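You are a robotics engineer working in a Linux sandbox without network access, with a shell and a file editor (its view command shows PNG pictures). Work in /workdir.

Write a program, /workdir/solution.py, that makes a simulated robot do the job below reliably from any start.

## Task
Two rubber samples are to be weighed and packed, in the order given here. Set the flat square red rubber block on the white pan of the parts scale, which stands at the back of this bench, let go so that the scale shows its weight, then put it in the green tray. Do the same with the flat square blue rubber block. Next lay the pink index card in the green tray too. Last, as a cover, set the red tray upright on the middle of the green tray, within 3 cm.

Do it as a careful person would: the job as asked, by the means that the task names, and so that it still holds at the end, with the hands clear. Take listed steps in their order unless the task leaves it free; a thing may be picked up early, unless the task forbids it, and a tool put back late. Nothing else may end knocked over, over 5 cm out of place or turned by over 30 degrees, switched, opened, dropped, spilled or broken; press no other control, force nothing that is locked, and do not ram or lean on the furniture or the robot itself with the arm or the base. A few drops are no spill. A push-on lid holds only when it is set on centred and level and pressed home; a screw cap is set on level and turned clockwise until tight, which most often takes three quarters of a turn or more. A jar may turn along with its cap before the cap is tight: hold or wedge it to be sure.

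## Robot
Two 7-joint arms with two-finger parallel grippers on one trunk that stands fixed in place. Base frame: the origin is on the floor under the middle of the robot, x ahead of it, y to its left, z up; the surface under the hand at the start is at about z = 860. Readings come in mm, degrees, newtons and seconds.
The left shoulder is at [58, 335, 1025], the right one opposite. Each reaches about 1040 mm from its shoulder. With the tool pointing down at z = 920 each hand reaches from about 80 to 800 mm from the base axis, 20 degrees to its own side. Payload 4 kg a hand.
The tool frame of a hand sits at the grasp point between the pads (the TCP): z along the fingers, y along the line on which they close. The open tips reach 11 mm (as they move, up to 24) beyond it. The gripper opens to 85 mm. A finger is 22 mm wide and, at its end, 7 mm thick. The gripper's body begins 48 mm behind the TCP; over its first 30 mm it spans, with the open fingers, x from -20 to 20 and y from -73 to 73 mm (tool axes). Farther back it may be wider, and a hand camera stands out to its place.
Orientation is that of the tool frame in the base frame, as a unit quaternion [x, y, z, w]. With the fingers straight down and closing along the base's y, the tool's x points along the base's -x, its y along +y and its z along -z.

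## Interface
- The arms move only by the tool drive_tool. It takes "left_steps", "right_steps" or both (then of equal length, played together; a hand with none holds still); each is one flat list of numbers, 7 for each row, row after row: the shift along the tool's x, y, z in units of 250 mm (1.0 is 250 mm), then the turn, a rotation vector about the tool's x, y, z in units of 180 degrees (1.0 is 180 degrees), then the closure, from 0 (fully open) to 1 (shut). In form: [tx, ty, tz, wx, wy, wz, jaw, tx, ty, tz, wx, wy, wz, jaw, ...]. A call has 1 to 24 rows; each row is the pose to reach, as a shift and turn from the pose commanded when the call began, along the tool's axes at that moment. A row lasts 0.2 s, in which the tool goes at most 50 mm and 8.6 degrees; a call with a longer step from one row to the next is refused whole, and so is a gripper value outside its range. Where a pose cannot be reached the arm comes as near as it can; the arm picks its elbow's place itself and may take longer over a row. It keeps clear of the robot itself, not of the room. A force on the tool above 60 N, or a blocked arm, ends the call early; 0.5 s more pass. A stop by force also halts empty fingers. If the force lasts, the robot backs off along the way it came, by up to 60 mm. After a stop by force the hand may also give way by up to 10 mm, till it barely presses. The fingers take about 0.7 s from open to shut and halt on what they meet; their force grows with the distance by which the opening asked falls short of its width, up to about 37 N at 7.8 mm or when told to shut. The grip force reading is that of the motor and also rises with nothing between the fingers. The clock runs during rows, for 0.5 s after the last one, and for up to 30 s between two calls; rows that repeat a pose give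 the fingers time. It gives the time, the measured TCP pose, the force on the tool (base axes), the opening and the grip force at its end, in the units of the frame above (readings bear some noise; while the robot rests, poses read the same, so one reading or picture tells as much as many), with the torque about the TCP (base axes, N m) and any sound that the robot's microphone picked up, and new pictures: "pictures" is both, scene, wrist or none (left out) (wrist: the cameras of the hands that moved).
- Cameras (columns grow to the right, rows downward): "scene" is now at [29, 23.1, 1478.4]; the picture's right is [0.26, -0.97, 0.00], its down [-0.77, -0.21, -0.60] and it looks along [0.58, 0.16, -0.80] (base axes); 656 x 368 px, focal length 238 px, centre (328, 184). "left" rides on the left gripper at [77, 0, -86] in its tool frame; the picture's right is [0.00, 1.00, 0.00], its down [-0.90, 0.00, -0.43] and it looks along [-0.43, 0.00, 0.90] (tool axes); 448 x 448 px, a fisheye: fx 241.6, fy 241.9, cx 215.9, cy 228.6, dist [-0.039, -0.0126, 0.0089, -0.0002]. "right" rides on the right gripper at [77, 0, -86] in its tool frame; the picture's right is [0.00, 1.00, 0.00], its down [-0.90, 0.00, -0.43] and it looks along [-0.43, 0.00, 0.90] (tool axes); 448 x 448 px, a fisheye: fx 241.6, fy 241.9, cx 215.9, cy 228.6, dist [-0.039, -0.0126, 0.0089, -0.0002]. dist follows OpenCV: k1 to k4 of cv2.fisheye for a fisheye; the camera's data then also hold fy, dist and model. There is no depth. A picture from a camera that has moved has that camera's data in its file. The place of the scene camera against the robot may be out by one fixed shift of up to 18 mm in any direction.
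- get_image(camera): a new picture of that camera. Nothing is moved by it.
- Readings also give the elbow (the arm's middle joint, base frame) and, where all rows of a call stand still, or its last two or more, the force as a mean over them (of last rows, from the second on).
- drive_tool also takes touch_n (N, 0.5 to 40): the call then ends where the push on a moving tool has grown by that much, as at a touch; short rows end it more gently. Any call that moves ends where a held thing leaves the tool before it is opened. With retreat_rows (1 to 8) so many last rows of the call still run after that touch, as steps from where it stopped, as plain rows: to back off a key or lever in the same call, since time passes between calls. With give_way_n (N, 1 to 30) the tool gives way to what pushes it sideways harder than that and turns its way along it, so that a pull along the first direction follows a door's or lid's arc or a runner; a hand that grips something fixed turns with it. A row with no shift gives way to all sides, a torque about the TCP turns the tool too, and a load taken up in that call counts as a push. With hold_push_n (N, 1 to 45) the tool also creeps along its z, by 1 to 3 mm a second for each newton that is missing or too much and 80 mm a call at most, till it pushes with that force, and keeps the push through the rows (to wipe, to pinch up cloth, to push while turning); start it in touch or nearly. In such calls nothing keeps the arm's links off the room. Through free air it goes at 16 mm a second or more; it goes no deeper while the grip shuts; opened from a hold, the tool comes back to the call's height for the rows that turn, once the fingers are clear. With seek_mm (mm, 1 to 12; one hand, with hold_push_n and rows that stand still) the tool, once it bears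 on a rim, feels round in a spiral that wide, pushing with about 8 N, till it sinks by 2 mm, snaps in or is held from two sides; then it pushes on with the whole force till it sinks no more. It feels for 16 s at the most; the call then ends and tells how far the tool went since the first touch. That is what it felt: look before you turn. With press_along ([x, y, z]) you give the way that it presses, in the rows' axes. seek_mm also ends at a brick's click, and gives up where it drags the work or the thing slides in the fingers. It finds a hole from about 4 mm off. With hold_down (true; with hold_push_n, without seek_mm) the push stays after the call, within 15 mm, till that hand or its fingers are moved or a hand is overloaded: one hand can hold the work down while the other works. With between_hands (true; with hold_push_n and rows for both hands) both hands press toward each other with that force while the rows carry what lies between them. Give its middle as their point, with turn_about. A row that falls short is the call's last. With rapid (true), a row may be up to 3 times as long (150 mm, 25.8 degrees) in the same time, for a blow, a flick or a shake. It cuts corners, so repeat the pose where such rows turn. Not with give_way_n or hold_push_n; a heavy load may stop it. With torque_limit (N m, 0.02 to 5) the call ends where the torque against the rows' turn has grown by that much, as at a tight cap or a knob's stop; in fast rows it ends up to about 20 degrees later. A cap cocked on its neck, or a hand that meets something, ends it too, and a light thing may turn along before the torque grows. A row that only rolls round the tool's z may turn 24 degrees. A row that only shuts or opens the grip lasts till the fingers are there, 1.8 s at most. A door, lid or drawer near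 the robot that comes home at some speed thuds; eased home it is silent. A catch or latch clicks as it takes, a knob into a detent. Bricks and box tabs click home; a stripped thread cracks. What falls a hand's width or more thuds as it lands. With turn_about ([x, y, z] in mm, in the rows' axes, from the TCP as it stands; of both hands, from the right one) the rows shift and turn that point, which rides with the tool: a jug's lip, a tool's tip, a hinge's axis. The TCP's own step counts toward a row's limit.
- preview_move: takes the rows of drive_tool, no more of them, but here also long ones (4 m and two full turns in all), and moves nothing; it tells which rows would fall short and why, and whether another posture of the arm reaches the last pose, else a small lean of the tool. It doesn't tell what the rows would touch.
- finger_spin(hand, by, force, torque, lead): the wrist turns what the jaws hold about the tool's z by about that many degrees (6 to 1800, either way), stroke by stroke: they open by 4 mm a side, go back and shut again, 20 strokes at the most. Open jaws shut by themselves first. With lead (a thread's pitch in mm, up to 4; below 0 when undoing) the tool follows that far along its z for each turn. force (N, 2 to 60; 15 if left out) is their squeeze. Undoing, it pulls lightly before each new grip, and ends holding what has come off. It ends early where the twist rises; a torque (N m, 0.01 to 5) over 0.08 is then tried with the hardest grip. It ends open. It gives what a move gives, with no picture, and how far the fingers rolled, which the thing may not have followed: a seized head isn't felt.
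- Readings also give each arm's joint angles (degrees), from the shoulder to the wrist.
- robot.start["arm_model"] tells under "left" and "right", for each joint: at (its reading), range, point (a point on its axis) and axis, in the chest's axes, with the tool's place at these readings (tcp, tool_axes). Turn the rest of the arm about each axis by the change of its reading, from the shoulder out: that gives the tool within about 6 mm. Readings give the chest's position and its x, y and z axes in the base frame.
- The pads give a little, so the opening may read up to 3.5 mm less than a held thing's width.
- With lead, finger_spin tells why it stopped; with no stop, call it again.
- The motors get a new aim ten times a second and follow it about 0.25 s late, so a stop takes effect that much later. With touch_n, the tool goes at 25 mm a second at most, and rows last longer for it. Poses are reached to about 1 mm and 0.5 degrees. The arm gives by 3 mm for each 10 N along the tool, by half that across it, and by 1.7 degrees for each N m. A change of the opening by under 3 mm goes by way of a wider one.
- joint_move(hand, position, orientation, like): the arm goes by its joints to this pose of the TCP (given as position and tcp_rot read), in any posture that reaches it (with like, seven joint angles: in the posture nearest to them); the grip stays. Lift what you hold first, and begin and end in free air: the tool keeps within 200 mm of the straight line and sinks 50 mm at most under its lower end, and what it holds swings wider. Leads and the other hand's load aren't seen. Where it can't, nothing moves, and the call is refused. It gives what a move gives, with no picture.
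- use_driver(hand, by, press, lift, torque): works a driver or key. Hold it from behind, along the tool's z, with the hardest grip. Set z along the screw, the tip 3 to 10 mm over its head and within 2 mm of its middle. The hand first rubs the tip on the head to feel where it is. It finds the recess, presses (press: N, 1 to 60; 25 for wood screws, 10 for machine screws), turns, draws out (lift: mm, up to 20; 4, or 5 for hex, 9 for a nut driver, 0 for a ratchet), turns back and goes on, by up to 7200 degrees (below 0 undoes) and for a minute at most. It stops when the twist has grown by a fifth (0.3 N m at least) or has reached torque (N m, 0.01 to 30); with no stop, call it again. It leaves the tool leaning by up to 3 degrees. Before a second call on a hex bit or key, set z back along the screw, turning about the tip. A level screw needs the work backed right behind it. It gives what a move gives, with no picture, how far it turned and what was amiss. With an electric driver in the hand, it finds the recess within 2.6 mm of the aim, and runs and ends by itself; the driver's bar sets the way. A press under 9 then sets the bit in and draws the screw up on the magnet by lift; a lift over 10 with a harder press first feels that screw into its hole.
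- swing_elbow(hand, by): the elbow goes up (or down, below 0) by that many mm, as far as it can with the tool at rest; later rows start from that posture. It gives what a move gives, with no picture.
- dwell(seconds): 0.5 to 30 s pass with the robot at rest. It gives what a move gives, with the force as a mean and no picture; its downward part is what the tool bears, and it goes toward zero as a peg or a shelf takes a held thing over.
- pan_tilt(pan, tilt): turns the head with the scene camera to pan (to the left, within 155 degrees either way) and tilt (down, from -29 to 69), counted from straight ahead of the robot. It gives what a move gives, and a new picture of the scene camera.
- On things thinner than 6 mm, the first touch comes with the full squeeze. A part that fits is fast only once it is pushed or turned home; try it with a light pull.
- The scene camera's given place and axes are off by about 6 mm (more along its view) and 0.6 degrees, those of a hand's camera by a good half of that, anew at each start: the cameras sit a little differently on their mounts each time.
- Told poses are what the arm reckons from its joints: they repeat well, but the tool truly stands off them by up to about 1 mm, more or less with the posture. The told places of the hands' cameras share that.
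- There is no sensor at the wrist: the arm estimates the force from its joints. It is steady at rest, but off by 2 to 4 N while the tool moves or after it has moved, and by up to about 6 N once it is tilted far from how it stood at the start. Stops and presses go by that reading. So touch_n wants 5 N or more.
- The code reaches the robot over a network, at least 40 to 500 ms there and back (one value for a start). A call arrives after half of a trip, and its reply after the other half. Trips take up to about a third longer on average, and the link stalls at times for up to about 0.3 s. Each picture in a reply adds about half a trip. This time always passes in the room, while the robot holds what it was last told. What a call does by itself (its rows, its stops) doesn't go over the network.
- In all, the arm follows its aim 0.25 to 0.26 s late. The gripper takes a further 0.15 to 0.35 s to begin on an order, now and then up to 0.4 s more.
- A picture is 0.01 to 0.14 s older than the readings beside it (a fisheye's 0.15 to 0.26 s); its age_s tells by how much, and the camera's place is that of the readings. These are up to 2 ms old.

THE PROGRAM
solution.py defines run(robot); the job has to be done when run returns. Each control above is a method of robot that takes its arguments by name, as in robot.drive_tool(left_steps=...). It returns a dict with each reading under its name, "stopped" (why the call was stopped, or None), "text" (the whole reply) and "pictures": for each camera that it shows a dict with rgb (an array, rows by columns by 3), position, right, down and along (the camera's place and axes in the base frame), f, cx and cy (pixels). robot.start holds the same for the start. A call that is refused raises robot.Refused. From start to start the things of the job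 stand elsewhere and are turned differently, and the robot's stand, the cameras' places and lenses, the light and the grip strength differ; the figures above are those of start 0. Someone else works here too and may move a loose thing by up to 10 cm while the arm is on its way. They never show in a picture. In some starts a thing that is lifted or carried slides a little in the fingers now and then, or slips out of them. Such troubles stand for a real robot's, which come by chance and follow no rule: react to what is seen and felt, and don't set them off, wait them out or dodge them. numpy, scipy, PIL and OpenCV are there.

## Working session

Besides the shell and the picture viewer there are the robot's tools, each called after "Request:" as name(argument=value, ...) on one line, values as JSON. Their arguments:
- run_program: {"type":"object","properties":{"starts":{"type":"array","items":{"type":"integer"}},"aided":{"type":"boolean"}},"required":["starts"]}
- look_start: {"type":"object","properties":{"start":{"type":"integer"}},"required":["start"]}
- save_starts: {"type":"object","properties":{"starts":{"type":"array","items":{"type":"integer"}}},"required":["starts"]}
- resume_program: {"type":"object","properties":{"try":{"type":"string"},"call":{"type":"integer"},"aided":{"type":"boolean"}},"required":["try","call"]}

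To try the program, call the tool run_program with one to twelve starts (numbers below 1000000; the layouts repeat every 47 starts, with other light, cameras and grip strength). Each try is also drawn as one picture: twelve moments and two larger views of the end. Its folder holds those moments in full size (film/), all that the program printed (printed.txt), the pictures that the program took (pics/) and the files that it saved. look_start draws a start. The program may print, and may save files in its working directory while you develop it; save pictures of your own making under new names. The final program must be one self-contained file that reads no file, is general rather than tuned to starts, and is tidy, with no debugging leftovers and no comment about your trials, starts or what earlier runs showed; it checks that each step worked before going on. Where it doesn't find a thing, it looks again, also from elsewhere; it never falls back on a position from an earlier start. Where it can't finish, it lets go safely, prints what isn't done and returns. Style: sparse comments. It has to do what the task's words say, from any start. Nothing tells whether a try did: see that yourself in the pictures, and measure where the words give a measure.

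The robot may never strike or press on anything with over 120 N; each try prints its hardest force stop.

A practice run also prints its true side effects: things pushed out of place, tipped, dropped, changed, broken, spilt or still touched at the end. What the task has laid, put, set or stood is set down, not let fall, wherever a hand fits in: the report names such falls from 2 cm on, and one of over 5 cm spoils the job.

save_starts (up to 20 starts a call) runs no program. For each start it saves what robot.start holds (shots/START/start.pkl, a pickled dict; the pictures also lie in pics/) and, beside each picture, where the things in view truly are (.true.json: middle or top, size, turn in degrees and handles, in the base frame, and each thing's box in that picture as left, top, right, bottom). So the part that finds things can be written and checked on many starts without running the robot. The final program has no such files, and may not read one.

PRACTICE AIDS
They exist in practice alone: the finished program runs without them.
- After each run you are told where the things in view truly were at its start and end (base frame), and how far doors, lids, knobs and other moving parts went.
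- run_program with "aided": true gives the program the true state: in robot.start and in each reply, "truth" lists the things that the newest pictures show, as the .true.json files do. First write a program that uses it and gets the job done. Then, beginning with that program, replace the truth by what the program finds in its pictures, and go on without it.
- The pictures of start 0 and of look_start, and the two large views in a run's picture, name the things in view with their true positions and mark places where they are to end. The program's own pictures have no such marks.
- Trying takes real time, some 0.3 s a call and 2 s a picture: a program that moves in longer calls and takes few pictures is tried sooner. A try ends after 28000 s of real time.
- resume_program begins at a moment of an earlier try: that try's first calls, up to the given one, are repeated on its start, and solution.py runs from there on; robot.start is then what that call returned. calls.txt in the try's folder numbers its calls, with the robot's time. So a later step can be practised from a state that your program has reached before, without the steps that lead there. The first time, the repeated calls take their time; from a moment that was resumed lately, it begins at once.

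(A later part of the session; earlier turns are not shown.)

```bash
cd /workdir && cat dev/p4_plan.py
```

```text
# ---------------------------------------------------------------- planning

UPPER_ARM, FOREARM = 421.0, 314.5
SLIDE_LAG = 7.0  # by which a dragged thing falls behind the fingertips
BLOCK_TILTS = (-35, -28, -20, -10, 0, 10, 17, 24, 30, 36, 42, 47, 52, 57, 61)


@functools.lru_cache(maxsize=None)
def hand_points(opening):
    """Points on the hand, less the very ends of the fingers, which work right above a surface."""
    points = np.concatenate([box_points(low, high, 12 if high[2] > -30 else 26) for low, high in hand_boxes(opening)])
    points[:, 2] = np.minimum(points[:, 2], tip_reach(opening) - 5)
    return points[points[:, 2] > -230]


def fingertips(opening):
    return box_corners((-11, -opening / 2 - 7, tip_reach(opening)), (11, opening / 2 + 7, tip_reach(opening)))[::2]


def swept_points(grasp):
    """Points through which the fingertips pass as they close."""
    ys = np.linspace(grasp.width / 2 + 1, grasp.opening / 2, 5)
    return np.array(list(itertools.product((-11, 0, 11), [*ys, *-ys], [tip_reach(grasp.opening) - 2])))


def posture_cost(T):
    """How awkward the poses are for the arm; infinite where it cannot take them."""
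    offset = wrist_offset(T)
    distance = norm(offset)
    span = np.clip(distance, NEAREST, UPPER_ARM + FOREARM)
    slope = np.arctan2(offset[..., 2], norm(offset[..., :2])) - np.arccos(
        np.clip((span ** 2 + FOREARM ** 2 - UPPER_ARM ** 2) / (2 * span * FOREARM), -1, 1))
    outward = offset[..., :2] / norm(offset[..., :2])[..., None]
    bend = np.degrees(np.arccos(np.clip(
        (T[..., :2, 2] * outward).sum(-1) * np.cos(slope) + T[..., 2, 2] * np.sin(slope), -1, 1)))
    roll = np.abs(tool_coordinates(T)[..., 3] - azimuth(T) - 180)
    cost = (roll / 90) ** 2 + (np.maximum(roll - 115, 0) / 12) ** 2 + (tilt_of(T) / 30) ** 2 \
        + (np.maximum(distance - 705, 0) / 20) ** 2 + (np.maximum(320 - distance, 0) / 25) ** 2 \
        + (np.maximum(22 - bend, 0) / 6) ** 2
    return np.where((distance < NEAREST) | (distance > FARTHEST + 0.5) | (bend > 113) | (roll > 150), np.inf, cost)


# Tool poses in the thing's frame before and after the fingers close; a flush grasp has the fingertips on the bench.
Grasp = collections.namedtuple("Grasp", "before after width opening cost flush", defaults=[False])


def pinch(tips, closing, tilt, width):
    """The tool pose whose fingers close along that line and end at that point, leant about the line by tilt."""
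    up = upward(closing)
    ahead, c, s = np.cross(up, closing), math.cos(math.radians(tilt)), math.sin(math.radians(tilt))
    T = np.eye(4)
    T[:3, :3] = np.column_stack([c * ahead + s * up, closing, s * ahead - c * up])
    return shifted(T, tips + 9 * s * ahead + 11 * abs(s) * up - tip_reach(width) * T[:3, 2])


def tray_grasps(tray):
    """Pinches on a wall."""
    for side, half in zip((0, 90, 180, 270), tuple(tray.high[1::-1]) * 2):
        for sign, tilt, along, opening in itertools.product((1, -1), (-12, 0, 12, 24, 34), (-25, 0, 25), (30, 18)):
            tips = np.array([along, half - tray.wall / 2, tray.size[2] - 25])
            T = pose(yaw=side) @ pinch(tips, np.array([0.0, sign, 0]), tilt, tray.wall)
            yield Grasp(T, T, tray.wall, opening, (side % 180 > 0) + (along / 12) ** 2 + (tilt / 20) ** 2 + (opening < 30))


def card_grasps(card):
    """Pinches across the width. Only a deep one is secure, and that needs room below the card."""
    width = card.size[1]
    for closing in np.array([[0.0, 1, 0], [0, -1, 0]]):
        for tilt, along, depth in itertools.product((-10, 0, 10, 18), (-53, -40, -25, 0, 25, 40, 53), (13, 10, 6)):
            T = pinch(np.array([along, 0, -depth]), closing, tilt, width)
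            yield Grasp(T, T, width, FULL_OPENING, (along / 40) ** 2 + (tilt / 15) ** 2 + ((13 - depth) / 2) ** 2)
        for tilt, along in itertools.product((-12, -6, 0, 6, 12), (-40, -25, -12, 0, 12, 25, 40)):
            T = pinch(np.array([along, 0, 0]), closing, tilt, width)
            yield Grasp(T, T, width, FULL_OPENING, (along / 12) ** 2 + 2.5 * abs(tilt), True)


def block_grasps(block):
    """Pinches on two opposite faces, however the block lies. A skew one turns the block as the fingers close."""
    to_block, middle = inverse(block.pose), apply(block.pose, block.middle)
    room = middle[2] - apply(block.pose, block.points)[:, 2].min() - 2.5
    for axis, sign in itertools.product(range(3), (1, -1)):
        closing, width = sign * block.pose[:3, axis], block.size[axis]
        if abs(closing[2]) > 0.65:
            continue
        deepest = min(10, room - abs(closing[2]) * (width / 2 + 12))
        if block.level:
            skews = (-24, -18, -12, -6, 6, 12, 18, 24)
            styles = [(deepest, 0, 22, 0), (deepest, 0, 10, 2)] + [(deepest, s, 26, 1.5 * abs(s)) for s in skews]
        else:
            styles = [(deepest - less, 0, spare, less / 2 + 2 * (spare < 20) + 8 * (axis == 2))
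                      for less in (0, 8, 15, 21) for spare in (22, 10) if less < room + deepest - 5]
        for (depth, skew, spare, cost), tilt in itertools.product(styles, BLOCK_TILTS):
            before, after = (to_block @ pinch(middle - depth * upward(closing), line, tilt, width)
                             for line in (apply(pose(yaw=skew), closing), closing))
            yield Grasp(before, after, width, int(width + spare), cost)


def drags(thing, motion, opening):
    """Strokes with both fingertips on the thing's upper face, and their costs; a leaning thing is pressed at its foot."""
    top = thing.pose if thing.pose[2, 2] > 0 else thing.flipped(thing.pose)
    for yaw, tilt, u, v in itertools.product(range(0, 360, 30), (-32, -16, 0, 16, 32), (-1, 0, 1), (-1, 0, 1)):
        turned = pose(yaw=yaw)
        margin = np.abs(apply(turned, fingertips(opening))[:, :2]).max(0) + 3
        tips = apply(top, np.array([*(thing.high[:2] - margin) * (u, v), thing.size[2]]))
        closing = (top @ turned)[:3, 1]
        start = pinch(tips, closing, tilt, opening)
        cost = tips[2] - top[2, 3] + 40 * abs(closing[2]) + abs(u) + abs(v) + abs(tilt) / 6
        yield within_reach([start, motion @ start]), cost


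def tucks(thing, tray):
    """Strokes of the shut fingers, just above the rim, that push what juts out over it into the tray; and their costs."""
    for side, half in zip((0, 90, 180, 270), tuple(tray.high[:2]) * 2):
        wall = tray.pose @ pose(yaw=side) @ pose((half - tray.wall, 0, tray.size[2]))
        points = apply(inverse(wall) @ thing.pose, thing.points)
        jut = points[:, 0].max()
        along = points[points[:, 0] > jut - 8, 1].mean()
        for sign in (1, -1) if jut > -4 else ():
            ends = within_reach([wall @ pinch(np.array([x, along, 0]), np.array([0.0, sign, 0]), 0, 0) for x in (jut + 24, -1)])
            ends[:, 2, 3] += wall[2, 3] + 1 - apply(ends, fingertips(0))[..., 2].min(-1)
            yield ends, 30 - jut / 2


def release_opening(width):
    return int(min(FULL_OPENING - 2, width + (9 if width > 30 else 22)))


class World:
    """What is known about the bench, and the choice of grasps and routes that follows from it."""

    def __init__(self, things):
        self.things = things
        self.pan = None
        self.clutter = Clutter()
        self.failed_grasps = []

    def lying(self, without=None):
        return [thing for thing in self.things if thing.pose is not None and thing is not without]

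    def distances(self, points, things):
        result = [thing.distance(points) for thing in things]
        if self.pan is not None:
            local = apply(inverse(self.pan), points)
            result.append(np.min([box_distance(local, *box) for box in SCALE_BOXES], 0))
        return result

    def gap(self, points, without):
        return np.min(self.distances(points, self.lying(without)))

    def floor(self, points, without=None):
        """The height at which something small would come to rest at each point."""
        def over(frame, half_size):
            return (np.abs(apply(inverse(frame), points)[..., :2]) < half_size).all(-1)

        levels = [(points[..., 1] < self.clutter.left_edge + 4) * BENCH, over(self.pan, PAN_HALF) * PAN_TOP]
        levels += [over(thing.pose, thing.high[:2]) * (thing.pose[2, 3] + (thing.wall or thing.size[2]))
                   for thing in self.lying(without) if thing.level]
        return np.max(levels, 0)

    def height_map(self, margin=0, modelled=False):
        """Heights of the clutter, widened by margin cells, with or without the things that have models."""
        ground = self.clutter.voxels[:, :, 0]
        for distance in self.distances(ground, self.lying()):
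            self.clutter.cleared |= ndimage.binary_fill_holes(distance < 22)
        heights = ndimage.maximum_filter(self.clutter.heights(), 1 + 2 * margin)
        if not modelled:
            return heights
        solids = [apply(thing.pose, box_points(thing.low, thing.high, 8)) for thing in self.lying()]
        if self.pan is not None:
            solids += [apply(self.pan, box_points(*box, 8)) for box in SCALE_BOXES]
        tops = np.zeros(heights.shape)
        for points in solids:
            np.maximum.at(tops, self.clutter.cells(points), points[:, 2])
        return np.maximum(heights, ndimage.maximum_filter(tops, 3))

    def hazard_map(self):
        """How much harm a thing would do, or come to, if it fell at each spot."""
        hazards = np.minimum(self.height_map(2, modelled=True) - BENCH, 45) / 8 + (self.height_map(4) > BENCH + 20) * 5
        hazards[:, self.clutter.ys > self.clutter.left_edge - 45] = 15
        if self.pan is not None:
            local = apply(inverse(self.pan), self.clutter.voxels[:, :, 0])
            hazards[box_distance(local, *SCALE_BOXES[0]) < 10] = 1
            hazards[np.min([box_distance(local, *box) for box in SCALE_BOXES[1:]], 0) < 35] = 15
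        return ndimage.uniform_filter(hazards, 3)

    def clear_spots(self, near, count=6):
        """Spots of bare bench with room round them, and their costs."""
        spots = self.clutter.voxels[:, :, 0, :2].reshape(-1, 2)
        room = ndimage.distance_transform_edt(self.hazard_map() < 0.1).ravel() * Clutter.CELL
        costs = (np.maximum(60 - room, 0) / 12) ** 2 + norm(spots - near) / 200 + (norm(spots - (560, 100)) / 150) ** 2
        for _ in range(count):
            best = costs.argmin()
            yield spots[best], costs[best]
            costs = costs + 1000 * (norm(spots - spots[best]) < 60)

    def crowding(self, points, heights, without=None):
        """A cost for each set of points that grows as they near anything, and steeply once they are in it."""
        off_bench = np.maximum(points[..., 2] - BENCH + 3, points[..., 1] - self.clutter.left_edge - 2)
        gaps = [d.min(-1) for d in self.distances(points, self.lying(without)) + [off_bench]]
        cost = sum((np.maximum(7 - gap, 0) / 3) ** 2 + 25 * np.maximum(1 - gap, 0) for gap in gaps)
        ground = heights[self.clutter.cells(points)]
        buried = (ground + 4 - points[..., 2]) * (ground > BENCH + 15)
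        return cost + np.clip(buried.max(-1), 0, 30) / 4 + np.minimum((buried > 0).sum(-1), 60) / 5

    def placements(self, thing, tool, grip, targets, release, heights):
        """Tool poses that bring a thing, held at grip, to the targets, with their costs; the best comes first."""
        poses, costs = targets
        exact = poses @ inverse(grip)
        turn = tool_coordinates(exact)[:, 3] - tool_coordinates(tool)[3]
        lean = np.maximum(norm(wrist_offset(exact)) - FARTHEST, 0) / 5
        costs = costs + (turn * thing.size[0] / 9000) ** 2 + (lean / (1.5 if thing.wall else 3)) ** 2
        costs = costs + 1000 * ((tilt_of(exact) > 63) | (exact[:, 2, 2] > 0))
        camera_drop = np.maximum(-exact[:, 2, 0] - 0.55, 0) * 100
        chosen = np.argsort(costs + camera_drop + np.minimum(posture_cost(exact), np.where(lean > 0, 8, np.inf)))[:24]
        tools = within_reach(exact[chosen])
        for _ in range(2):
            astray = apply(poses[chosen], thing.middle[None]) - apply(tools @ grip, thing.middle[None])
            astray[:, 0, 2] = poses[chosen, 2, 3] - apply(tools @ grip, thing.points)[..., 2].min(-1)
            tools = within_reach(shifted(tools, astray[:, 0]))
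        costs = costs[chosen] + posture_cost(tools) + self.crowding(apply(tools, hand_points(release)), heights, thing)
        return [(costs[i], tools[i]) for i in np.argsort(costs) if costs[i] < 1000]

    def ranked_grasps(self, thing, grasps, targets):
        """Grasps that suit both the thing's place and its targets, with their costs."""
        tools = thing.pose @ np.array([grasp.before for grasp in grasps])
        tips = apply(tools, np.array([fingertips(grasp.width) for grasp in grasps]))
        costs = posture_cost(tools) + [grasp.cost for grasp in grasps]
        costs[(tips[..., 2] < self.floor(tips, thing) - 1).any(-1)] = np.inf
        heights = self.height_map()
        chosen = [i for i in np.argsort(costs)[:400] if np.isfinite(costs[i])]
        for i in chosen:
            costs[i] += self.crowding(apply(tools[i], hand_points(grasps[i].opening)), heights) \
                + 1000 * (self.gap(apply(tools[i], swept_points(grasps[i])), thing) < 0.5) \
                + sum(15 for T in self.failed_grasps if max(difference(T, tools[i])) < 15)
        ranked = []
        for i in sorted(chosen, key=costs.__getitem__)[:200]:
            if len(ranked) > 4 and costs[i] > min(cost for cost, _ in ranked):
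                break
            grasp = grasps[i]
            options = self.placements(thing, tools[i], inverse(grasp.after), targets, release_opening(grasp.width), heights)
            if options:
                ranked.append((costs[i] + options[0][0], grasp))
        return ranked

    def roomier_place(self, thing):
        """The motion along its support that gives a thing clearly more room and meets nothing on the way, or None."""
        points = apply(thing.pose, thing.points)
        middle, level, span = points.mean(0), self.floor(thing.foot, thing), np.arange(-200, 201, 2.0)
        cells = np.stack(np.meshgrid(middle[0] + span, middle[1] + span, [level + 8], indexing="ij"), -1)[:, :, 0]
        near_tall = ndimage.maximum_filter(self.height_map(modelled=True), 7) > level + 60
        blocked = (near_tall | (self.height_map() > BENCH + 15))[self.clutter.cells(cells)] | (cells[..., 0] < 200)
        free = (np.abs(self.floor(cells, thing) - level) < 2) & (self.distances(cells, [])[0] > 0) & ~blocked
        room = 2 * (ndimage.distance_transform_edt(free) - ndimage.distance_transform_edt(~free))
        moves = np.array(list(itertools.product(range(-96, 97, 6), range(-96, 97, 6), range(-20, 21, 10))))
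        shift, turn, share = moves @ (1, 1j, 0), moves[:, 2], np.linspace(0, 1, 7)[:, None, None]
        spots = (points - middle) @ (1, 1j, 0) * np.exp(1j * share * np.radians(turn)[:, None]) + share * shift[:, None]
        gaps = np.minimum(room[tuple(np.round([spots.real / 2, spots.imag / 2]).astype(int) + 100)].min(-1), 32)
        best = np.argmax(gaps[-1] - abs(shift) / 8 - abs(turn) / 8 - 1000 * (gaps.min(0) < np.minimum(gaps[0] - 2, 6)))
        if gaps[-1, best] < gaps[0, best] + 6:
            return None
        lead = 1 + SLIDE_LAG / max(abs(shift[best]), SLIDE_LAG)
        return pose(middle + lead * moves[best] * (1, 1, 0), turn[best] * 1.25) @ pose(-middle)

    def ranked_strokes(self, thing, strokes, opening):
        heights = self.height_map()
        ranked = [(cost + (posture_cost(ends) + self.crowding(apply(ends, hand_points(opening)), heights, thing)).sum(), ends)
                  for ends, cost in strokes]
        return [ends for cost, ends in sorted(ranked, key=lambda stroke: stroke[0]) if cost < 90]

    def route(self, start, goal, body, load, lowest):
        """Tool coordinates that take the body's points from start to goal, just above everything and above lowest.

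        The way bends, and the turn comes early or late, so that a load stays low and over bare bench.
        """
        heights = np.maximum(self.height_map(2, modelled=True), lowest)
        hazards = self.hazard_map()
        sideways = np.array([start[1] - goal[1], goal[0] - start[0]])
        detours = (0, -50, 50, -110, 110, -190, 190) if norm(sideways) > 120 else (0,)
        spread = np.linspace(0, 1, 2 + int(max(norm(sideways) / 22, norm(goal[3:] - start[3:]) / 5)))[:, None]
        ways = []
        for first, second, turning in itertools.product(detours, detours, (1, 0.5, 2)):
            if load is None and (first != second or turning != 1):
                continue
            track = start + spread * (goal - start)
            track[:, 3:] = start[3:] + spread ** turning * (goal - start)[3:]
            bulge = 6.75 * spread * (1 - spread) * (first * (1 - spread) + second * spread) * 0.6
            track[:, :2] += bulge * sideways / max(norm(sideways), 1)
            poses = within_reach(tool_pose(track))
            steps = norm(np.diff(track[:, :2], axis=0, prepend=track[:1, :2]))
            cost = steps.sum() + 1000 * (norm(wrist_offset(poses)).min() < NEAREST - 10) \
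                + 10 * np.maximum(tilt_of(poses) - tilt_of(tool_pose(track)), 0).max() + 15 * (turning != 1)
            if load is not None:
                cost += (steps + 5) @ hazards[self.clutter.cells(apply(poses, load))].mean(-1)
            ways.append((cost, track, steps))
        best = None
        for cost, track, steps in sorted(ways, key=lambda way: way[0])[:25]:
            track[:, 2] = min(start[2], goal[2])
            for _ in range(2):
                points = apply(within_reach(tool_pose(track)), body)
                track[:, 2] += np.maximum(heights[self.clutter.cells(points)] + 14 - points[..., 2], 0).max(-1)
            apart = np.abs(np.arange(len(track))[:, None] - np.arange(len(track)))
            floor = np.concatenate([[max(start[2], track[0, 2])], track[1:-1, 2], [max(goal[2], track[-1, 2])]])
            track[:, 2] = (floor - 14 * np.maximum(apart - 1, 0)).max(1)
            cost += (steps + 5) @ (track[:, 2] - BENCH) / (150 if load is None else 30)
            if best is None or cost < best[0]:
                best = cost, track
        return best[1]
```

```bash
cd /workdir && sed -n 1,330p dev/p5_job.py
```

```text
# ---------------------------------------------------------------- the robot's skills

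# Tool coordinates from which the hand camera sees the whole work area, from all sides.
VANTAGES = np.array([[380, 170, 1090, 70, 0, 0], [400, -110, 1100, 150, 0, 0], [330, 100, 1060, 245, 0, 0],
                     [560, 60, 1080, 215, 15, 0], [780, 130, 1040, 160, 35, 0]], float)
SCALE_VANTAGES = np.array([[330, -150, 1090, 120, 0, 0], [380, -230, 1100, 190, 0, 0], [300, -60, 1100, 90, 0, 0]], float)
HOME = np.array([390, 190, 1070, 155, 0, 0], float)
STACK_HEIGHT = WALL + 16  # of a block's top in a tray
DETOUR_COST, WORST_COST = 40, 220


class Worker:
    """Keeps track of the things, picks them up and sets them down."""

    def __init__(self, robot):
        self.robot = robot
        self.arm = Arm(robot)
        self.red_block = Thing("red block", "red", (44, 44, 16), corner=1)
        self.blue_block = Thing("blue block", "blue", (44, 44, 16), corner=1)
        self.card = Thing("index card", "pink", (127, 76, 2))
        self.green_tray = Thing("green tray", "green", (150, 120, 35), corner=6, wall=WALL)
        self.red_tray = Thing("red tray", "red", (150, 120, 35), corner=6, wall=WALL)
        self.blocks = self.red_block, self.blue_block
        self.world = World([*self.blocks, self.card, self.green_tray, self.red_tray])
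        self.packed = {}  # what lies in the green tray: the tray's pose and its own when that was checked
        self.hand_correction, self.head_correction = np.zeros(6), np.zeros(6)
        self.held = self.grasp = self.grip = self.source = None
        self.rng = np.random.default_rng(0)

    # ---- looking

    def hand_view(self):
        """The exposure wavers, so a glaring picture is taken again."""
        views = []
        while len(views) < 5 and all(view.glaring for view in views):
            views.append(View(self.arm.picture(), self.hand_correction, self.arm.pose, self.arm.opening))
        return min(views, key=lambda view: view.white[1])

    def head_view(self):
        picture = self.robot.get_image(camera="scene")["pictures"]["scene"]
        view = View(picture, self.head_correction, self.arm.pose, self.arm.opening)
        view.hide_arm(self.arm.joints)
        if self.held:
            view.hide(self.held, self.arm.pose @ self.grip)
        return view

    def survey(self):
        """Looks over the bench from several sides, which also calibrates the cameras."""
        self.arm.park_right_hand()
        self.robot.pan_tilt(pan=5, tilt=52)
        self.arm.set_opening(FULL_OPENING)
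        if not self.arm.swing_to(VANTAGES[0]):
            self.unwind()
        views, head_views = [], []
        for vantage in VANTAGES:
            self.arm.move(vantage)
            views.append(self.hand_view())
            if not head_views or views[-1].glaring:
                head_views.append(self.head_view())
        for _ in range(2):
            seen = [(fit.score * min(view.pixels_per_mm(fit.pose[:3, 3]), 0.7), view, thing, fit.pose)
                    for view in views for thing in self.world.things
                    for fit in sightings(view, thing)[:1] if fit.good(coverage=0.6)]
            self.hand_correction[:] = calibrate(self.hand_correction, [item[1:] for item in seen])
        for _, _, thing, T in sorted(seen, key=lambda item: item[0]):
            self.record(thing, T)
        align(head_views, self.world.lying())
        for view in [view for view in views if not view.glaring] + head_views[1:]:
            self.world.clutter.add(view)
        for view in views:
            self.world.clutter.add_edge(view)
        self.locate_pan(views)
        for thing in self.world.things:
            if thing.pose is None and not any(self.find_level(thing, view) for view in head_views):
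                self.find(thing)

    def locate_pan(self, views):
        for vantage in [*SCALE_VANTAGES, None]:
            pans = [(view.pixels_per_mm(T[:3, 3]), T) for view in views for T in [find_pan(view)] if T is not None]
            if pans:
                self.world.pan = max(pans, key=lambda item: item[0])[1]
                return
            if vantage is not None:
                self.arm.move(vantage)
                views = [self.hand_view(), self.head_view()]
        raise Setback("the scale is not to be seen")

    def look(self):
        """A view from the hand. It also checks the hold on a held thing, and notices things that were moved."""
        view = self.hand_view()
        if self.held:
            self.measure_hold(view)
            view.hide(self.held, self.arm.pose @ self.grip)
        self.world.clutter.add(self.head_view() if view.glaring else view)
        self.world.clutter.add_edge(view)
        for thing in self.world.lying():
            if view.share_without(thing) > 0.3 and thing.level and thing not in self.packed and not view.washes_out(thing):
                self.resight(thing, [view], 0.7)
        return view

    def look_from(self, station):
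        """A view from the station, or from as near to it as the empty hand gets."""
        with contextlib.suppress(Setback):
            self.travel(station, descend=False)
        return self.look()

    def above(self, spot, height, roll=0.0):
        heading = math.degrees(math.atan2(spot[1] - SHOULDER[1], spot[0] - SHOULDER[0])) + 180 + roll
        outward = spot[:2] - SHOULDER[:2]
        spot = SHOULDER[:2] + outward * np.clip(norm(outward), NEAREST, FARTHEST + 170) / norm(outward)
        return tool_coordinates(within_reach(tool_pose([*spot, BENCH + height, heading, 0, 0])))

    def measure_hold(self, view):
        tool, thing = self.arm.pose, self.held
        self.check_hold()
        fits = []
        for sigma, spans in ((6, 1, 6, 0.7, 4, 1), (10, 5, 2)), ((15, 3, 12, 8, 20, 8), (25, 15, 8, 4, 2)):
            fits.append(Sighting([view], thing, tool @ self.grip, sigma, spans, tool))
            if fits[-1].support > 0.8:
                break
        best = max(fits, key=lambda fit: fit.support)
        if best.support > (0.8 if view.washes_out(thing) else 0.6):
            self.grip = inverse(tool) @ best.pose

    def check_hold(self):
        if self.held and self.arm.opening < self.grasp.width - min(5, self.grasp.width * 0.7):
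            thing, self.held = self.held, None
            thing.fell, thing.last_spot = True, (self.arm.pose @ self.grip)[:2, 3]
            raise Setback(f"the {thing.name} slipped out of the fingers")

    def record(self, thing, T):
        thing.pose, thing.last_spot = T, T[:2, 3]
        if thing is self.green_tray:
            for content, (then, place) in self.packed.items():
                same_way_round = pose(yaw=180 * (T[:3, 0] @ then[:3, 0] < 0))
                self.record(content, T @ same_way_round @ inverse(then) @ place)

    def resight(self, thing, views, coverage):
        """Looks in the views for a thing that lies level, not far from where it was; tells whether it was seen."""
        fits = [fit for view in views for fit in sightings(view, thing, thing.pose[2, 3])
                if fit.good(4, coverage) and norm(fit.pose[:2, 3] - thing.last_spot) < 150]
        if fits:
            T = max(fits, key=lambda fit: fit.score).pose
            if norm(T[:2, 3] - thing.last_spot) > 8:
                self.record(thing, T)
                thing.views = []
        return bool(fits)

    def track(self, view, thing, coverage=0.35):
        """Refines a thing's pose from a view; tells whether it was seen there."""
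        if thing.level:
            fit = Sighting([view], thing, thing.pose, (60, 60, 0.25, 0, 0, 40), (12, 6, 3, 2))
            if fit.good(coverage=coverage):
                self.record(thing, pose((*fit.pose[:2, 3], thing.pose[2, 3]), yaw_of(fit.pose)))
                return True
        if view.washes_out(thing):
            return self.confirm_from_head(thing)
        if not thing.views:
            return False
        charts = self.charts(thing.views + [view], thing, thing.last_spot)
        middles, turns = np.tile(apply(thing.pose, thing.middle), (10, 1)), np.tile(thing.pose[:3, :3], (10, 1, 1))
        T, _ = refine(charts, middles, turns, (1, 0), self.rng)
        scores = [chart.scores(apply(T, thing.middle)[None], T[None, :3, :3])[0] for chart in charts]
        if scores[-1] < 0.35 * np.mean(scores[:-1]):
            return False
        self.record(thing, thing.pose @ pose((inverse(thing.pose) @ T)[:3, 3] * (1, 1, 0)) if thing.level else T)
        return True

    def confirm_from_head(self, thing):
        """The head camera is coarse, so it only tells whether the thing may still be where it is thought to be."""
        view = self.head_view()
        if thing.level:
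            fit = Sighting([view], thing, thing.pose, spans=(12, 6, 3, 2))
            if fit.good(4, 0.6) and not self.near(thing, fit.pose, 5):
                self.record(thing, fit.pose)
        return view.share_without(thing) < 0.3

    @staticmethod
    def near(thing, expected, distance):
        moved, turned = difference(thing.pose, expected)
        return moved < distance and turned < distance

    # ---- searching

    def charts(self, views, thing, spot):
        lookalikes = [self.red_tray] if thing is self.red_block and self.red_tray.pose is not None else []
        views = [view for view in views if not view.washes_out(thing)] or views
        return [Chart(view, thing, spot, lookalikes) for view in views]

    def candidates(self, view, thing):
        """Spots where a patch of the thing's colour might be, or hide, the thing."""
        largest = self.red_tray if thing is self.red_block else thing
        for contour in view.blobs(thing.colour):
            spot, sides, _ = cv2.minAreaRect(view.on_plane(contour, BENCH + 15)[:, :2].astype(np.float32))
            on_console = any(box_distance(apply(inverse(self.world.pan), np.array([*spot, BENCH + 15])), *box) < 0
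                             for box in SCALE_BOXES[1:])
            if in_work_area(spot) and spot[1] < self.world.clutter.left_edge + 30 and not on_console \
                    and 0.2 * np.prod(thing.size[:2]) < np.prod(sides) < 3 * np.prod(largest.size[:2]):
                yield np.array(spot)

    def examine(self, thing, spot):
        """Looks at a spot from three sides. Returns the score, the pose and the views of the best fit there."""
        height = 115 + thing.size[0] / 3
        views = [self.look_from(self.above(spot, height + more, roll)) for more, roll in ((0, -50), (40, 0), (0, 50))]
        for tray in self.green_tray, self.red_tray:
            if tray.pose is not None and norm(tray.last_spot - spot) < 150:
                self.track(views[1], tray, 0.5)
        T, score = search(self.charts(views, thing, spot), self.world.floor, self.rng)
        if T is not None and self.world.height_map()[self.world.clutter.cells(apply(T, thing.middle))] > BENCH + 15:
            score *= 0.6
        return score, T, views

    def find(self, thing):
        """Searches for a thing that may lie anyhow: first where it was last, then all over the bench."""
        last = VANTAGES[3, :2] if thing.last_spot is None else thing.last_spot
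        thing.pose, thing.views = None, []
        for content in self.world.lying() if thing is self.green_tray else ():
            if norm(content.last_spot - last) < 60:
                content.pose = None
        self.arm.set_opening(FULL_OPENING)
        tried, best = [], (0.27, None, None)
        for station in [self.above(last, 200), *sorted(VANTAGES, key=lambda v: norm(v[:2] - last)), None]:
            view = self.look_from(station) if station is not None else self.head_view()
            if thing not in self.blocks and (
                    self.find_level(thing, view) or view.washes_out(thing) and self.find_level(thing, self.head_view())):
                return
            for spot in sorted(self.candidates(view, thing), key=lambda spot: norm(spot - last)):
                if best[0] < 0.5 and len(tried) < 5 and all(norm(spot - other) > 50 for other in tried):
                    tried.append(spot)
                    best = max(best, self.examine(thing, spot), key=lambda found: found[0])
            if best[0] >= 0.5:
                break
        if best[1] is None:
            raise Setback(f"the {thing.name} is not to be seen")
        self.adopt(thing, *best[1:])

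    def find_level(self, thing, view):
        """Looks for a thing that lies flat on the bench, or where it belongs in or on the green tray."""
        tray, heights = self.green_tray, self.world.height_map()
        for fit in sightings(view, thing):
            points = apply(fit.pose, thing.points)
            if fit.good(4, 0.6) and self.world.floor(points).max() < BENCH + 1 \
                    and np.median(heights[self.world.clutter.cells(points)]) < BENCH + 75:
                self.record(thing, fit.pose)
                return True
        if tray.pose is not None:
            for fit in sightings(view, thing, BENCH + (tray.size[2] if thing.wall else STACK_HEIGHT)):
                if fit.good(4, 0.5) and norm(fit.pose[:2, 3] - tray.last_spot) < 25:
                    self.record(thing, fit.pose)
                    return True
        return False

    def adopt(self, thing, T, views):
        T = T if T[2, 2] > 0 else thing.flipped(T)
        if thing in self.blocks:
            T = self.label_up(thing, T, views)
        floor = self.world.floor(T[:3, 3])
        if T[2, 2] > 0 and tilt_of(T) < 15:
            flat = Sighting(views, thing, pose((*T[:2, 3], floor), yaw_of(T)), spans=(6, 3, 2))
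            if flat.support > 0.9 and flat.coverage > 0.6:
                T = flat.pose
            elif tilt_of(T) < 4.5:
                T = pose((*T[:2, 3], floor if abs(T[2, 3] - floor) < 4 else T[2, 3]), yaw_of(T))
        thing.views = views
        self.record(thing, T)

    def label_up(self, block, T, views):
        """Of the two poses that fit a block, the one whose upper face bears the label."""
        sides = [T, block.flipped(T)]
        evidence = [label_contrast(views, block, side) for side in sides]
        if not max(evidence)[0]:
            outward = (T[:2, 3] - SHOULDER[:2]) / norm(T[:2, 3] - SHOULDER[:2])
            facing = T[:2, 2] * (1 if T[:2, 2] @ outward > 0 else -1)
            views.append(self.look_from(self.above(T[:2, 3] + 110 * facing - 60 * outward, 110)))
            evidence = [label_contrast(views, block, side) for side in sides]
        shown = int(evidence[1] > evidence[0])
        return sides[shown if evidence[shown][1] > 0.18 or not evidence[shown][0] else 1 - shown]

    # ---- moving

    def go(self, *waypoints, **options):
        stopped = self.arm.move(*waypoints, **options)
        if stopped and self.held and "left the tool" in stopped:
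            self.arm.wait()
        self.check_hold()
        return stopped

    def travel(self, goal, descend=True):
        goal = tool_coordinates(within_reach(goal)) if goal.ndim == 2 else goal
        body, load = hand_points(int(self.arm.opening)), None
        if self.held:
            load = apply(self.grip, self.held.points)
            body = np.concatenate([body, load])
        lowest = BENCH + (-6 if self.held and self.grasp.flush else 28)
        track = self.world.route(self.arm.coordinates, goal, body, load, lowest)
        stopped = self.go(*track, *[goal][:descend], step=30 if self.held else 40, turn=6.5)
        if stopped:
            raise Setback(f"the arm was stopped on its way ({stopped})")

    def unwind(self):
        """Restores the arm's usual posture, well above the bench."""
        with contextlib.suppress(Setback):
            self.travel(HOME)
        if self.arm.pose[2, 3] > BENCH + 150:
            self.arm.swing_to(HOME)
        self.check_hold()

    def lower(self, target, beyond=0.0, up=UP):
        """Goes down to the target and beyond mm on, till it touches; returns how far above the target it ends."""
        def height():
            return (self.arm.pose[:3, 3] - target[:3, 3]) @ up

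        if height() > 10:
            self.go(shifted(target, 8 * up), step=5, turn=2, touch_n=9)
        for _ in range(3):
            before = height()
            if not self.go(shifted(target, -beyond * up), step=2, turn=2, touch_n=5.5) \
                    or height() < 2.5 or before - height() < 2.5:
                break
        return height()

    def rise(self, by, up=UP):
        self.go(within_reach(shifted(self.arm.pose, by * up)), step=12 if self.held else 15, turn=3)

    # ---- picking up

    def choose_grasp(self, thing, targets, aside):
        """The best grasp, and whether it serves only to set the thing aside for a better one."""
        grasps = list((tray_grasps if thing.wall else card_grasps if thing is self.card else block_grasps)(thing))
        secure = [grasp for grasp in grasps if not grasp.flush]
```

```bash
cd /workdir && sed -n 331,700p dev/p5_job.py; cat dev/exp_chaos.py dev/sum.sh
```

```text
        plans = [(cost, grasp, False) for cost, grasp in self.world.ranked_grasps(thing, secure, targets())]
        if aside and min([plan[0] for plan in plans], default=np.inf) > DETOUR_COST:
            plans += [(cost + DETOUR_COST, grasp, True) for cost, grasp in self.world.ranked_grasps(thing, grasps, aside())]
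        for cost, grasp, detour in sorted(plans, key=lambda plan: plan[0])[:8]:
            tool = thing.pose @ grasp.before
            if cost < WORST_COST and self.arm.can_follow(within_reach(shifted(tool, 80 * UP)), tool):
                return grasp, detour
        return None, False

    def cramped(self, thing, grasp):
        return not grasp or self.world.gap(apply(thing.pose @ grasp.before, hand_points(grasp.opening)), thing) < 3

    def nudge(self, thing):
        """Shifts a thing with the fingertips to where it lies better; tells whether there was a way to."""
        if thing.wall or thing.nudges >= 4 or tilt_of(thing.pose) > 50 or self.red_tray.contains(thing.foot):
            return False
        if self.green_tray.contains(thing.foot):  # to press on it here would drag the tray along
            opening, beyond, contact = 0, 0, {"touch_n": 8}
            strokes = tucks(thing, self.green_tray) if thing is self.card else []
        else:
            opening, beyond, contact = int(thing.size[1] - 34), 10, {"hold_push_n": 6}
            motion = self.world.roomier_place(thing)
            strokes = [] if motion is None else drags(thing, motion, opening)
        for start, end in self.world.ranked_strokes(thing, strokes, opening)[:4]:
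            hover, expected = within_reach(shifted(start, 70 * UP)), thing.pose
            if not self.arm.can_follow(hover, start, end):
                continue
            self.arm.set_opening(opening)
            self.travel(hover)
            if self.track(self.look(), thing, 0.25) and self.near(thing, expected, 8) and self.lower(start, beyond) < 6:
                thing.nudges += 1
                self.go(end, step=8, turn=3, **contact)
                thing.last_spot = thing.last_spot + (end - start)[:2, 3]
            self.rise(60)
            thing.pose = None
            return True
        return False

    def pick(self, thing, grasp):
        """Picks a thing up, unless a closer look shows that it lies elsewhere; tells whether it did."""
        self.arm.set_opening(grasp.opening)
        tool, expected = thing.pose @ grasp.before, thing.pose
        up = upward(tool[:3, 1])
        tips = apply(tool, tip_reach(grasp.width) * UP)
        clear = np.clip(((apply(thing.pose, thing.points) - tips) @ up).max(), 2, 35)
        self.travel(shifted(tool, (clear + 75) * up))
        if not self.track(self.look(), thing):
            thing.pose = None
        elif self.near(thing, expected, 10):
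            expected = thing.pose
            self.go(within_reach(shifted(thing.pose @ grasp.before, (clear + 10) * up)), step=15, turn=3)
            if self.track(self.look(), thing, 0.25) and self.near(thing, expected, 4):
                self.close_on(thing, grasp, up)
                return True
            self.rise(50, up)
        return False

    def close_on(self, thing, grasp, up):
        target = thing.pose @ grasp.before
        self.go(within_reach(shifted(target, ((self.arm.pose - target)[:3, 3] @ up) * up)), step=5, turn=2)
        obstructed = self.lower(target, 7 if grasp.flush else 0, up) > 4
        if not obstructed:
            self.arm.set_opening(grasp.width - 10 if thing is self.card else 0)
        if obstructed or not -2.5 < self.arm.opening - grasp.width < (3 if np.allclose(grasp.before, grasp.after) else 18):
            self.arm.set_opening(grasp.opening)
            self.rise(50, up)
            self.world.failed_grasps.append(target)
            thing.pose = None
            raise Setback(f"the fingers did not get hold of the {thing.name}")
        self.source = self.arm.pose
        self.held, self.grasp = thing, grasp
        self.grip = inverse(self.source) @ target @ inverse(grasp.after)
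        thing.pose, thing.views = None, []
        if not grasp.flush:
            self.rise(30, up)
            self.look()

    # ---- setting down

    def choose_placement(self, targets):
        options = self.world.placements(self.held, self.arm.pose, self.grip, targets(), release_opening(self.grasp.width),
                                        self.world.height_map())
        for _ in range(2):
            for cost, tool in options[:5]:
                if cost < WORST_COST and self.arm.can_follow(within_reach(shifted(tool, 70 * UP)), tool):
                    return tool
            if not self.arm.wound_up or self.grasp.flush:
                break
            self.unwind()
        raise Setback(f"there is no way to set the {self.held.name} down there")

    def place(self, targets, base=None):
        """Sets the held thing down on one of the targets; base is the loose thing that they belong to."""
        thing, misses = self.held, 0
        for _ in range(5):
            tool = self.choose_placement(targets)
            if self.grasp.flush:
                self.travel(shifted(tool, 8 * UP))
                self.go(shifted(tool, 2 * UP), step=3)
                return self.release()
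            hover = shifted(tool, (45 if base and thing in self.blocks else 30) * UP)
            if thing.wall:
                inward = (tool @ self.grip)[:3, 3] - tool[:3, 3]
                aside = 45 * np.sign(inward @ tool[:3, 1]) * tool[:3, 1] - 30 * tool[:3, 0]
                hover = shifted(hover, aside * (1, 1, 0))
            expected = base and base.pose
            self.travel(hover)
            view = self.look()
            if base and not self.track(view, base, 0.2) and not self.resight(base, [view, self.head_view()], 0.55):
                base.pose = None
                raise Setback(f"the {base.name} is no longer where it was")
            if base and not self.near(base, expected, 8):
                continue
            previous, tool = tool, self.choose_placement(targets)
            if difference(previous, tool)[0] > 25 or difference(previous, tool)[1] > 20:
                continue
            self.go(within_reach(shifted(tool, (hover[2, 3] - previous[2, 3]) * UP)), step=12, turn=3)
            if -22 < self.lower(tool, beyond=25) < (12 if thing is self.card else 8):
                return self.release()
            self.rise(45)
            misses += 1
            if misses == 2:
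                break
        if base:
            base.pose = None
            while self.packed and thing in self.blocks:
                self.packed.popitem()[0].pose = None
        raise Setback(f"the {thing.name} could not be set down")

    def release(self):
        thing, self.held = self.held, None
        self.record(thing, self.arm.pose @ self.grip)
        thing.fell = False
        self.arm.set_opening(release_opening(self.grasp.width))
        self.go(within_reach(shifted(self.arm.pose, 35 * UP)), step=8, turn=2)
        self.rise(55)

    def put_back(self):
        """Sets the held thing down where it was taken, or failing that right here."""
        thing = self.held
        try:
            self.travel(shifted(self.source, 30 * UP))
        except Setback:
            if not self.held:
                raise
        self.lower(shifted(self.arm.pose, (BENCH - apply(self.arm.pose @ self.grip, thing.points)[:, 2].min()) * UP), 3)
        self.release()
        thing.pose = None

    def inspect(self, thing, height):
        """Finds out how a thing lies that was just set down level at that height."""
        self.record(thing, pose((*thing.last_spot, height), yaw_of(thing.pose)))
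        view = self.look()
        if not thing.wall and self.green_tray.contains(thing.foot) and not self.track(view, self.green_tray):
            self.green_tray.pose = None
        if not self.track(view, thing):
            thing.pose = None


# ---------------------------------------------------------------- the job

MOST_EFFORT = 45  # for one step; a move counts 1, a setback 3 more
Step = collections.namedtuple("Step", "name thing targets base confirm")


def as_targets(pairs):
    poses, costs = zip(*pairs)
    return np.array(poses), np.array(costs, float)


class Job(Worker):
    def __init__(self, robot):
        super().__init__(robot)
        self.weighed, self.covered = set(), False

    # ---- where things go; each target is a pose, with a cost, whose height is that of the support

    def on_pan(self):
        return as_targets((self.world.pan @ pose((*spot, 0), yaw), norm(spot) / 10)
                          for spot in ((0, 0), (-12, 18), (0, 25), (15, 20)) for yaw in range(0, 360, 10))

    def in_tray(self, block):
        tray, targets = self.green_tray, []
        others = [other for other in self.packed if other is not block]
        for x, y, yaw in itertools.product((-40, -33, -27, 27, 33, 40), (-12, 0, 12), range(0, 360, 15)):
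            T = tray.pose @ pose((x, y, WALL), yaw)
            rim = apply(T, block.points[block.points[:, 2] > 15])
            gap = min(other.distance(rim).min() for other in [tray] + others)
            side_room = abs(x) - 22 * (abs(math.cos(math.radians(yaw))) + abs(math.sin(math.radians(yaw))))
            targets.append((T, (max(0, 10 - gap) / 2) ** 2 + (max(0, 8 - side_room) / 4) ** 2 + abs(y) / 10
                            + abs(abs(x) - 33) / 12 + abs(wrap(yaw, 90)) / 40))
        return as_targets(targets)

    def on_blocks(self):
        return as_targets((self.green_tray.pose @ pose((x, y, STACK_HEIGHT), yaw), abs(x) + abs(y))
                          for x in (-2, 0, 2) for y in (-2, 0, 2) for yaw in (0, 180))

    def on_green_tray(self):
        return as_targets((self.green_tray.pose @ pose(self.green_tray.size * UP, yaw), 0) for yaw in (0, 180))

    def on_bare_bench(self, block):
        """Poses from which a block ends label up, or else a quarter turn nearer to that."""
        pitches = {0: 0, 25: 2, 45: 6}
        if block.pose is None or block.pose[2, 2] < -0.3:
            pitches.update({90: 20, 180: 60})
        return as_targets((pose((*spot, BENCH), yaw) @ pose(turn=(pitch, 0, 0)) @ pose(yaw=side), cost + extra)
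                          for spot, cost in self.world.clear_spots(block.last_spot) for pitch, extra in pitches.items()
                          for yaw in range(0, 360, 20) for side in range(0, 360, 90))

    def over_edge(self):
        """Poses of the card with one end beyond the edge of the bench, where the fingers can take it deeply."""
        card, targets = self.card, []
        heights, y = self.world.height_map(3, modelled=True), self.world.clutter.left_edge - 30
        for x, yaw in itertools.product(range(340, 720, 15), (-90, 90)):
            T = pose((x, y, BENCH), yaw)
            covered = heights[self.world.clutter.cells(apply(T, card.points * (1.3, 1.6, 1)))] > BENCH + 10
            targets.append((T, 60 * covered.mean() + 10 * covered.any() + abs(x - card.last_spot[0]) / 60))
        return as_targets(targets)

    # ---- checks; each notes its step as done if it is

    def confirm_weighed(self, block):
        if block.level and abs(block.pose[2, 3] - PAN_TOP) < 4 and block.lies_within(self.world.pan, PAN_HALF - 3):
            self.robot.dwell(seconds=2)
            self.weighed.add(block)
        return block in self.weighed

    def confirm_packed(self, thing):
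        tray = self.green_tray
        below_rim = apply(thing.pose, thing.points)[:, 2].max() < BENCH + tray.size[2]
        if thing.pose[2, 2] > 0.97 and below_rim and thing.lies_within(tray.pose, tray.high[:2]):
            self.packed[thing] = tray.pose, thing.pose
        return thing in self.packed

    def confirm_covered(self, cover):
        tray = self.green_tray
        on_rim = abs(cover.pose[2, 3] - BENCH - tray.size[2]) < 4
        self.covered = cover.level and on_rim and norm(cover.last_spot - tray.last_spot) < 14
        return self.covered

    # ---- steps

    def pending(self):
        """The steps still to do, in their order."""
        tray, steps = self.green_tray, []
        for block in self.blocks:
            if block not in self.weighed:
                steps.append(Step(f"weigh the {block.name}", block, self.on_pan, None, self.confirm_weighed))
            if block not in self.packed:
                steps.append(Step(f"put the {block.name} in the green tray", block,
                                  functools.partial(self.in_tray, block), tray, self.confirm_packed))
        if self.card not in self.packed:
            steps.append(Step("lay the card in the green tray", self.card, self.on_blocks, tray, self.confirm_packed))
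        if not self.covered:
            steps.append(Step("cover the green tray", self.red_tray, self.on_green_tray, tray, self.confirm_covered))
        return steps

    def advance(self, step):
        """Makes the next move toward a step, or finds that it is done. A thing that fell into place is set down anew."""
        thing = step.thing
        if self.world.pan is None:
            self.survey()
        if self.held:
            self.put_back()
        if self.arm.wound_up:
            self.unwind()
        for needed in step.base, thing:
            if needed and needed.pose is None:
                self.find(needed)
        if not thing.fell and step.confirm(thing):
            return
        aside = None if thing.wall else self.over_edge if thing is self.card else lambda: self.on_bare_bench(thing)
        grasp, detour = self.choose_grasp(thing, step.targets, aside)
        if self.cramped(thing, grasp) and (step.confirm(thing) or self.nudge(thing)):
            return
        if not grasp:
            thing.pose = None
            raise Setback(f"no grasp on the {thing.name} is in reach")
        if not self.pick(thing, grasp):
            return
        targets, base = (aside, None) if detour else (step.targets, step.base)
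        self.place(targets, base)
        if detour and thing in self.blocks:
            thing.pose = None
        else:
            self.inspect(thing, targets()[0][0, 2, 3])

    def back_off(self):
        with contextlib.suppress(Setback):
            if not self.held:
                self.rise(60)

    def run(self):
        effort = collections.Counter()
        while (steps := self.pending()) and effort[steps[0].name] < MOST_EFFORT:
            effort[steps[0].name] += 1
            try:
                self.advance(steps[0])
            except Setback as setback:
                print(f"Setback: {setback}.")
                effort[steps[0].name] += 3
                self.back_off()
        with contextlib.suppress(Setback):
            if self.held:
                self.put_back()
        self.back_off()
        print("Not done: " + "; ".join(step.name for step in steps) if steps else "Done.")


def run(robot):
    Job(robot).run()

# ======== experiment: forced drops and falsified memories
_CH = dict(drop=0.7, move=0.3, maxdrops={'red block': 2, 'blue block': 2, 'index card': 2, 'red tray': 2})
_rg = [None]; _plan = dict(count=None); _drops = collections.Counter()
def _rng():
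    if _rg[0] is None: _rg[0] = np.random.default_rng(int(abs(sum(_J[0].robot.start['left_position'])) * 10) + _SEED)
    return _rg[0]
_SEED = 0
_close = Job.close_on
def _close_on(self, thing, grasp, up):
    _plan['count'] = None
    _close(self, thing, grasp, up)
    if not grasp.flush and _drops[thing.name] < _CH['maxdrops'][thing.name] and _rng().random() < _CH['drop']:
        _plan['frac'] = _rng().uniform(0.15, 1.0); _plan['count'] = 'next'
Job.close_on = _close_on
_travel = Job.travel
def _travel2(self, goal, descend=True):
    if self.held and _plan['count'] == 'next': _plan['count'] = 'armed'
    return _travel(self, goal, descend)
Job.travel = _travel2
_path = Arm.path
def _path2(self, w, step, turn=6.0):
    p = _path(self, w, step, turn)
    if _plan['count'] == 'armed': _plan['count'] = int(len(p) * _plan['frac'])
    return p
Arm.path = _path2
_drive = Arm.drive
def _drive2(self, rows, **o):
    j = _J[0]; n = len(rows) // 7
    if j.held and isinstance(_plan['count'], int):
        if _plan['count'] >= n: _plan['count'] -= n
        else:
            k = _plan['count']; _plan['count'] = None; _drops[j.held.name] += 1
            r = np.array(rows).reshape(-1, 7); r = np.concatenate([r, r[-1:], r[-1:], r[-1:]])[:k + 4]
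            r[max(k - 2, 0):, 6] = max(0, 1 - (j.grasp.width + 14) / 85)
            _drive(self, r.ravel().tolist()); _drive(self, [0, 0, 0, 0, 0, 0, r[-1, 6]] * 3)
            _drive(self, [0, 0, 0, 0, 0, 0, self.closure] * 4)
            _say('*** FORCED DROP', j.held.name, _f(self.pose @ j.grip), 'opening', self.opening)
            return 'the held thing left the tool'
    return _drive(self, rows, **o)
Arm.drive = _drive2
_advance = Job.advance; _begun = set()
def _advance2(self, step):
    if self.world.pan is None: self.survey()
    for t in (step.thing, step.base) if step.name not in _begun else ():
        if t is not None and t.pose is not None and t.level and t.pose[2, 3] < BENCH + 2 and _rng().random() < _CH['move']:
            a, d = _rng().uniform(0, 2 * np.pi), _rng().uniform(40, 100)
            self.record(t, shifted(t.pose @ pose(yaw=_rng().uniform(-20, 20)), (d * np.cos(a), d * np.sin(a), 0)))
            _say('*** FALSIFIED', t.name, _f(t.pose), 'by %.0f' % d)
    _begun.add(step.name)
    return _advance(self, step)
Job.advance = _advance2
#!/bin/sh
# short digest of dev logs
for d in "$@"; do echo "== $d"; grep -E '\*\*\*|FOUND|examine|resight|False|survey|left the tool|preview' $d/dev.txt | grep -v 'Done' | cut -c1-170; done
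```

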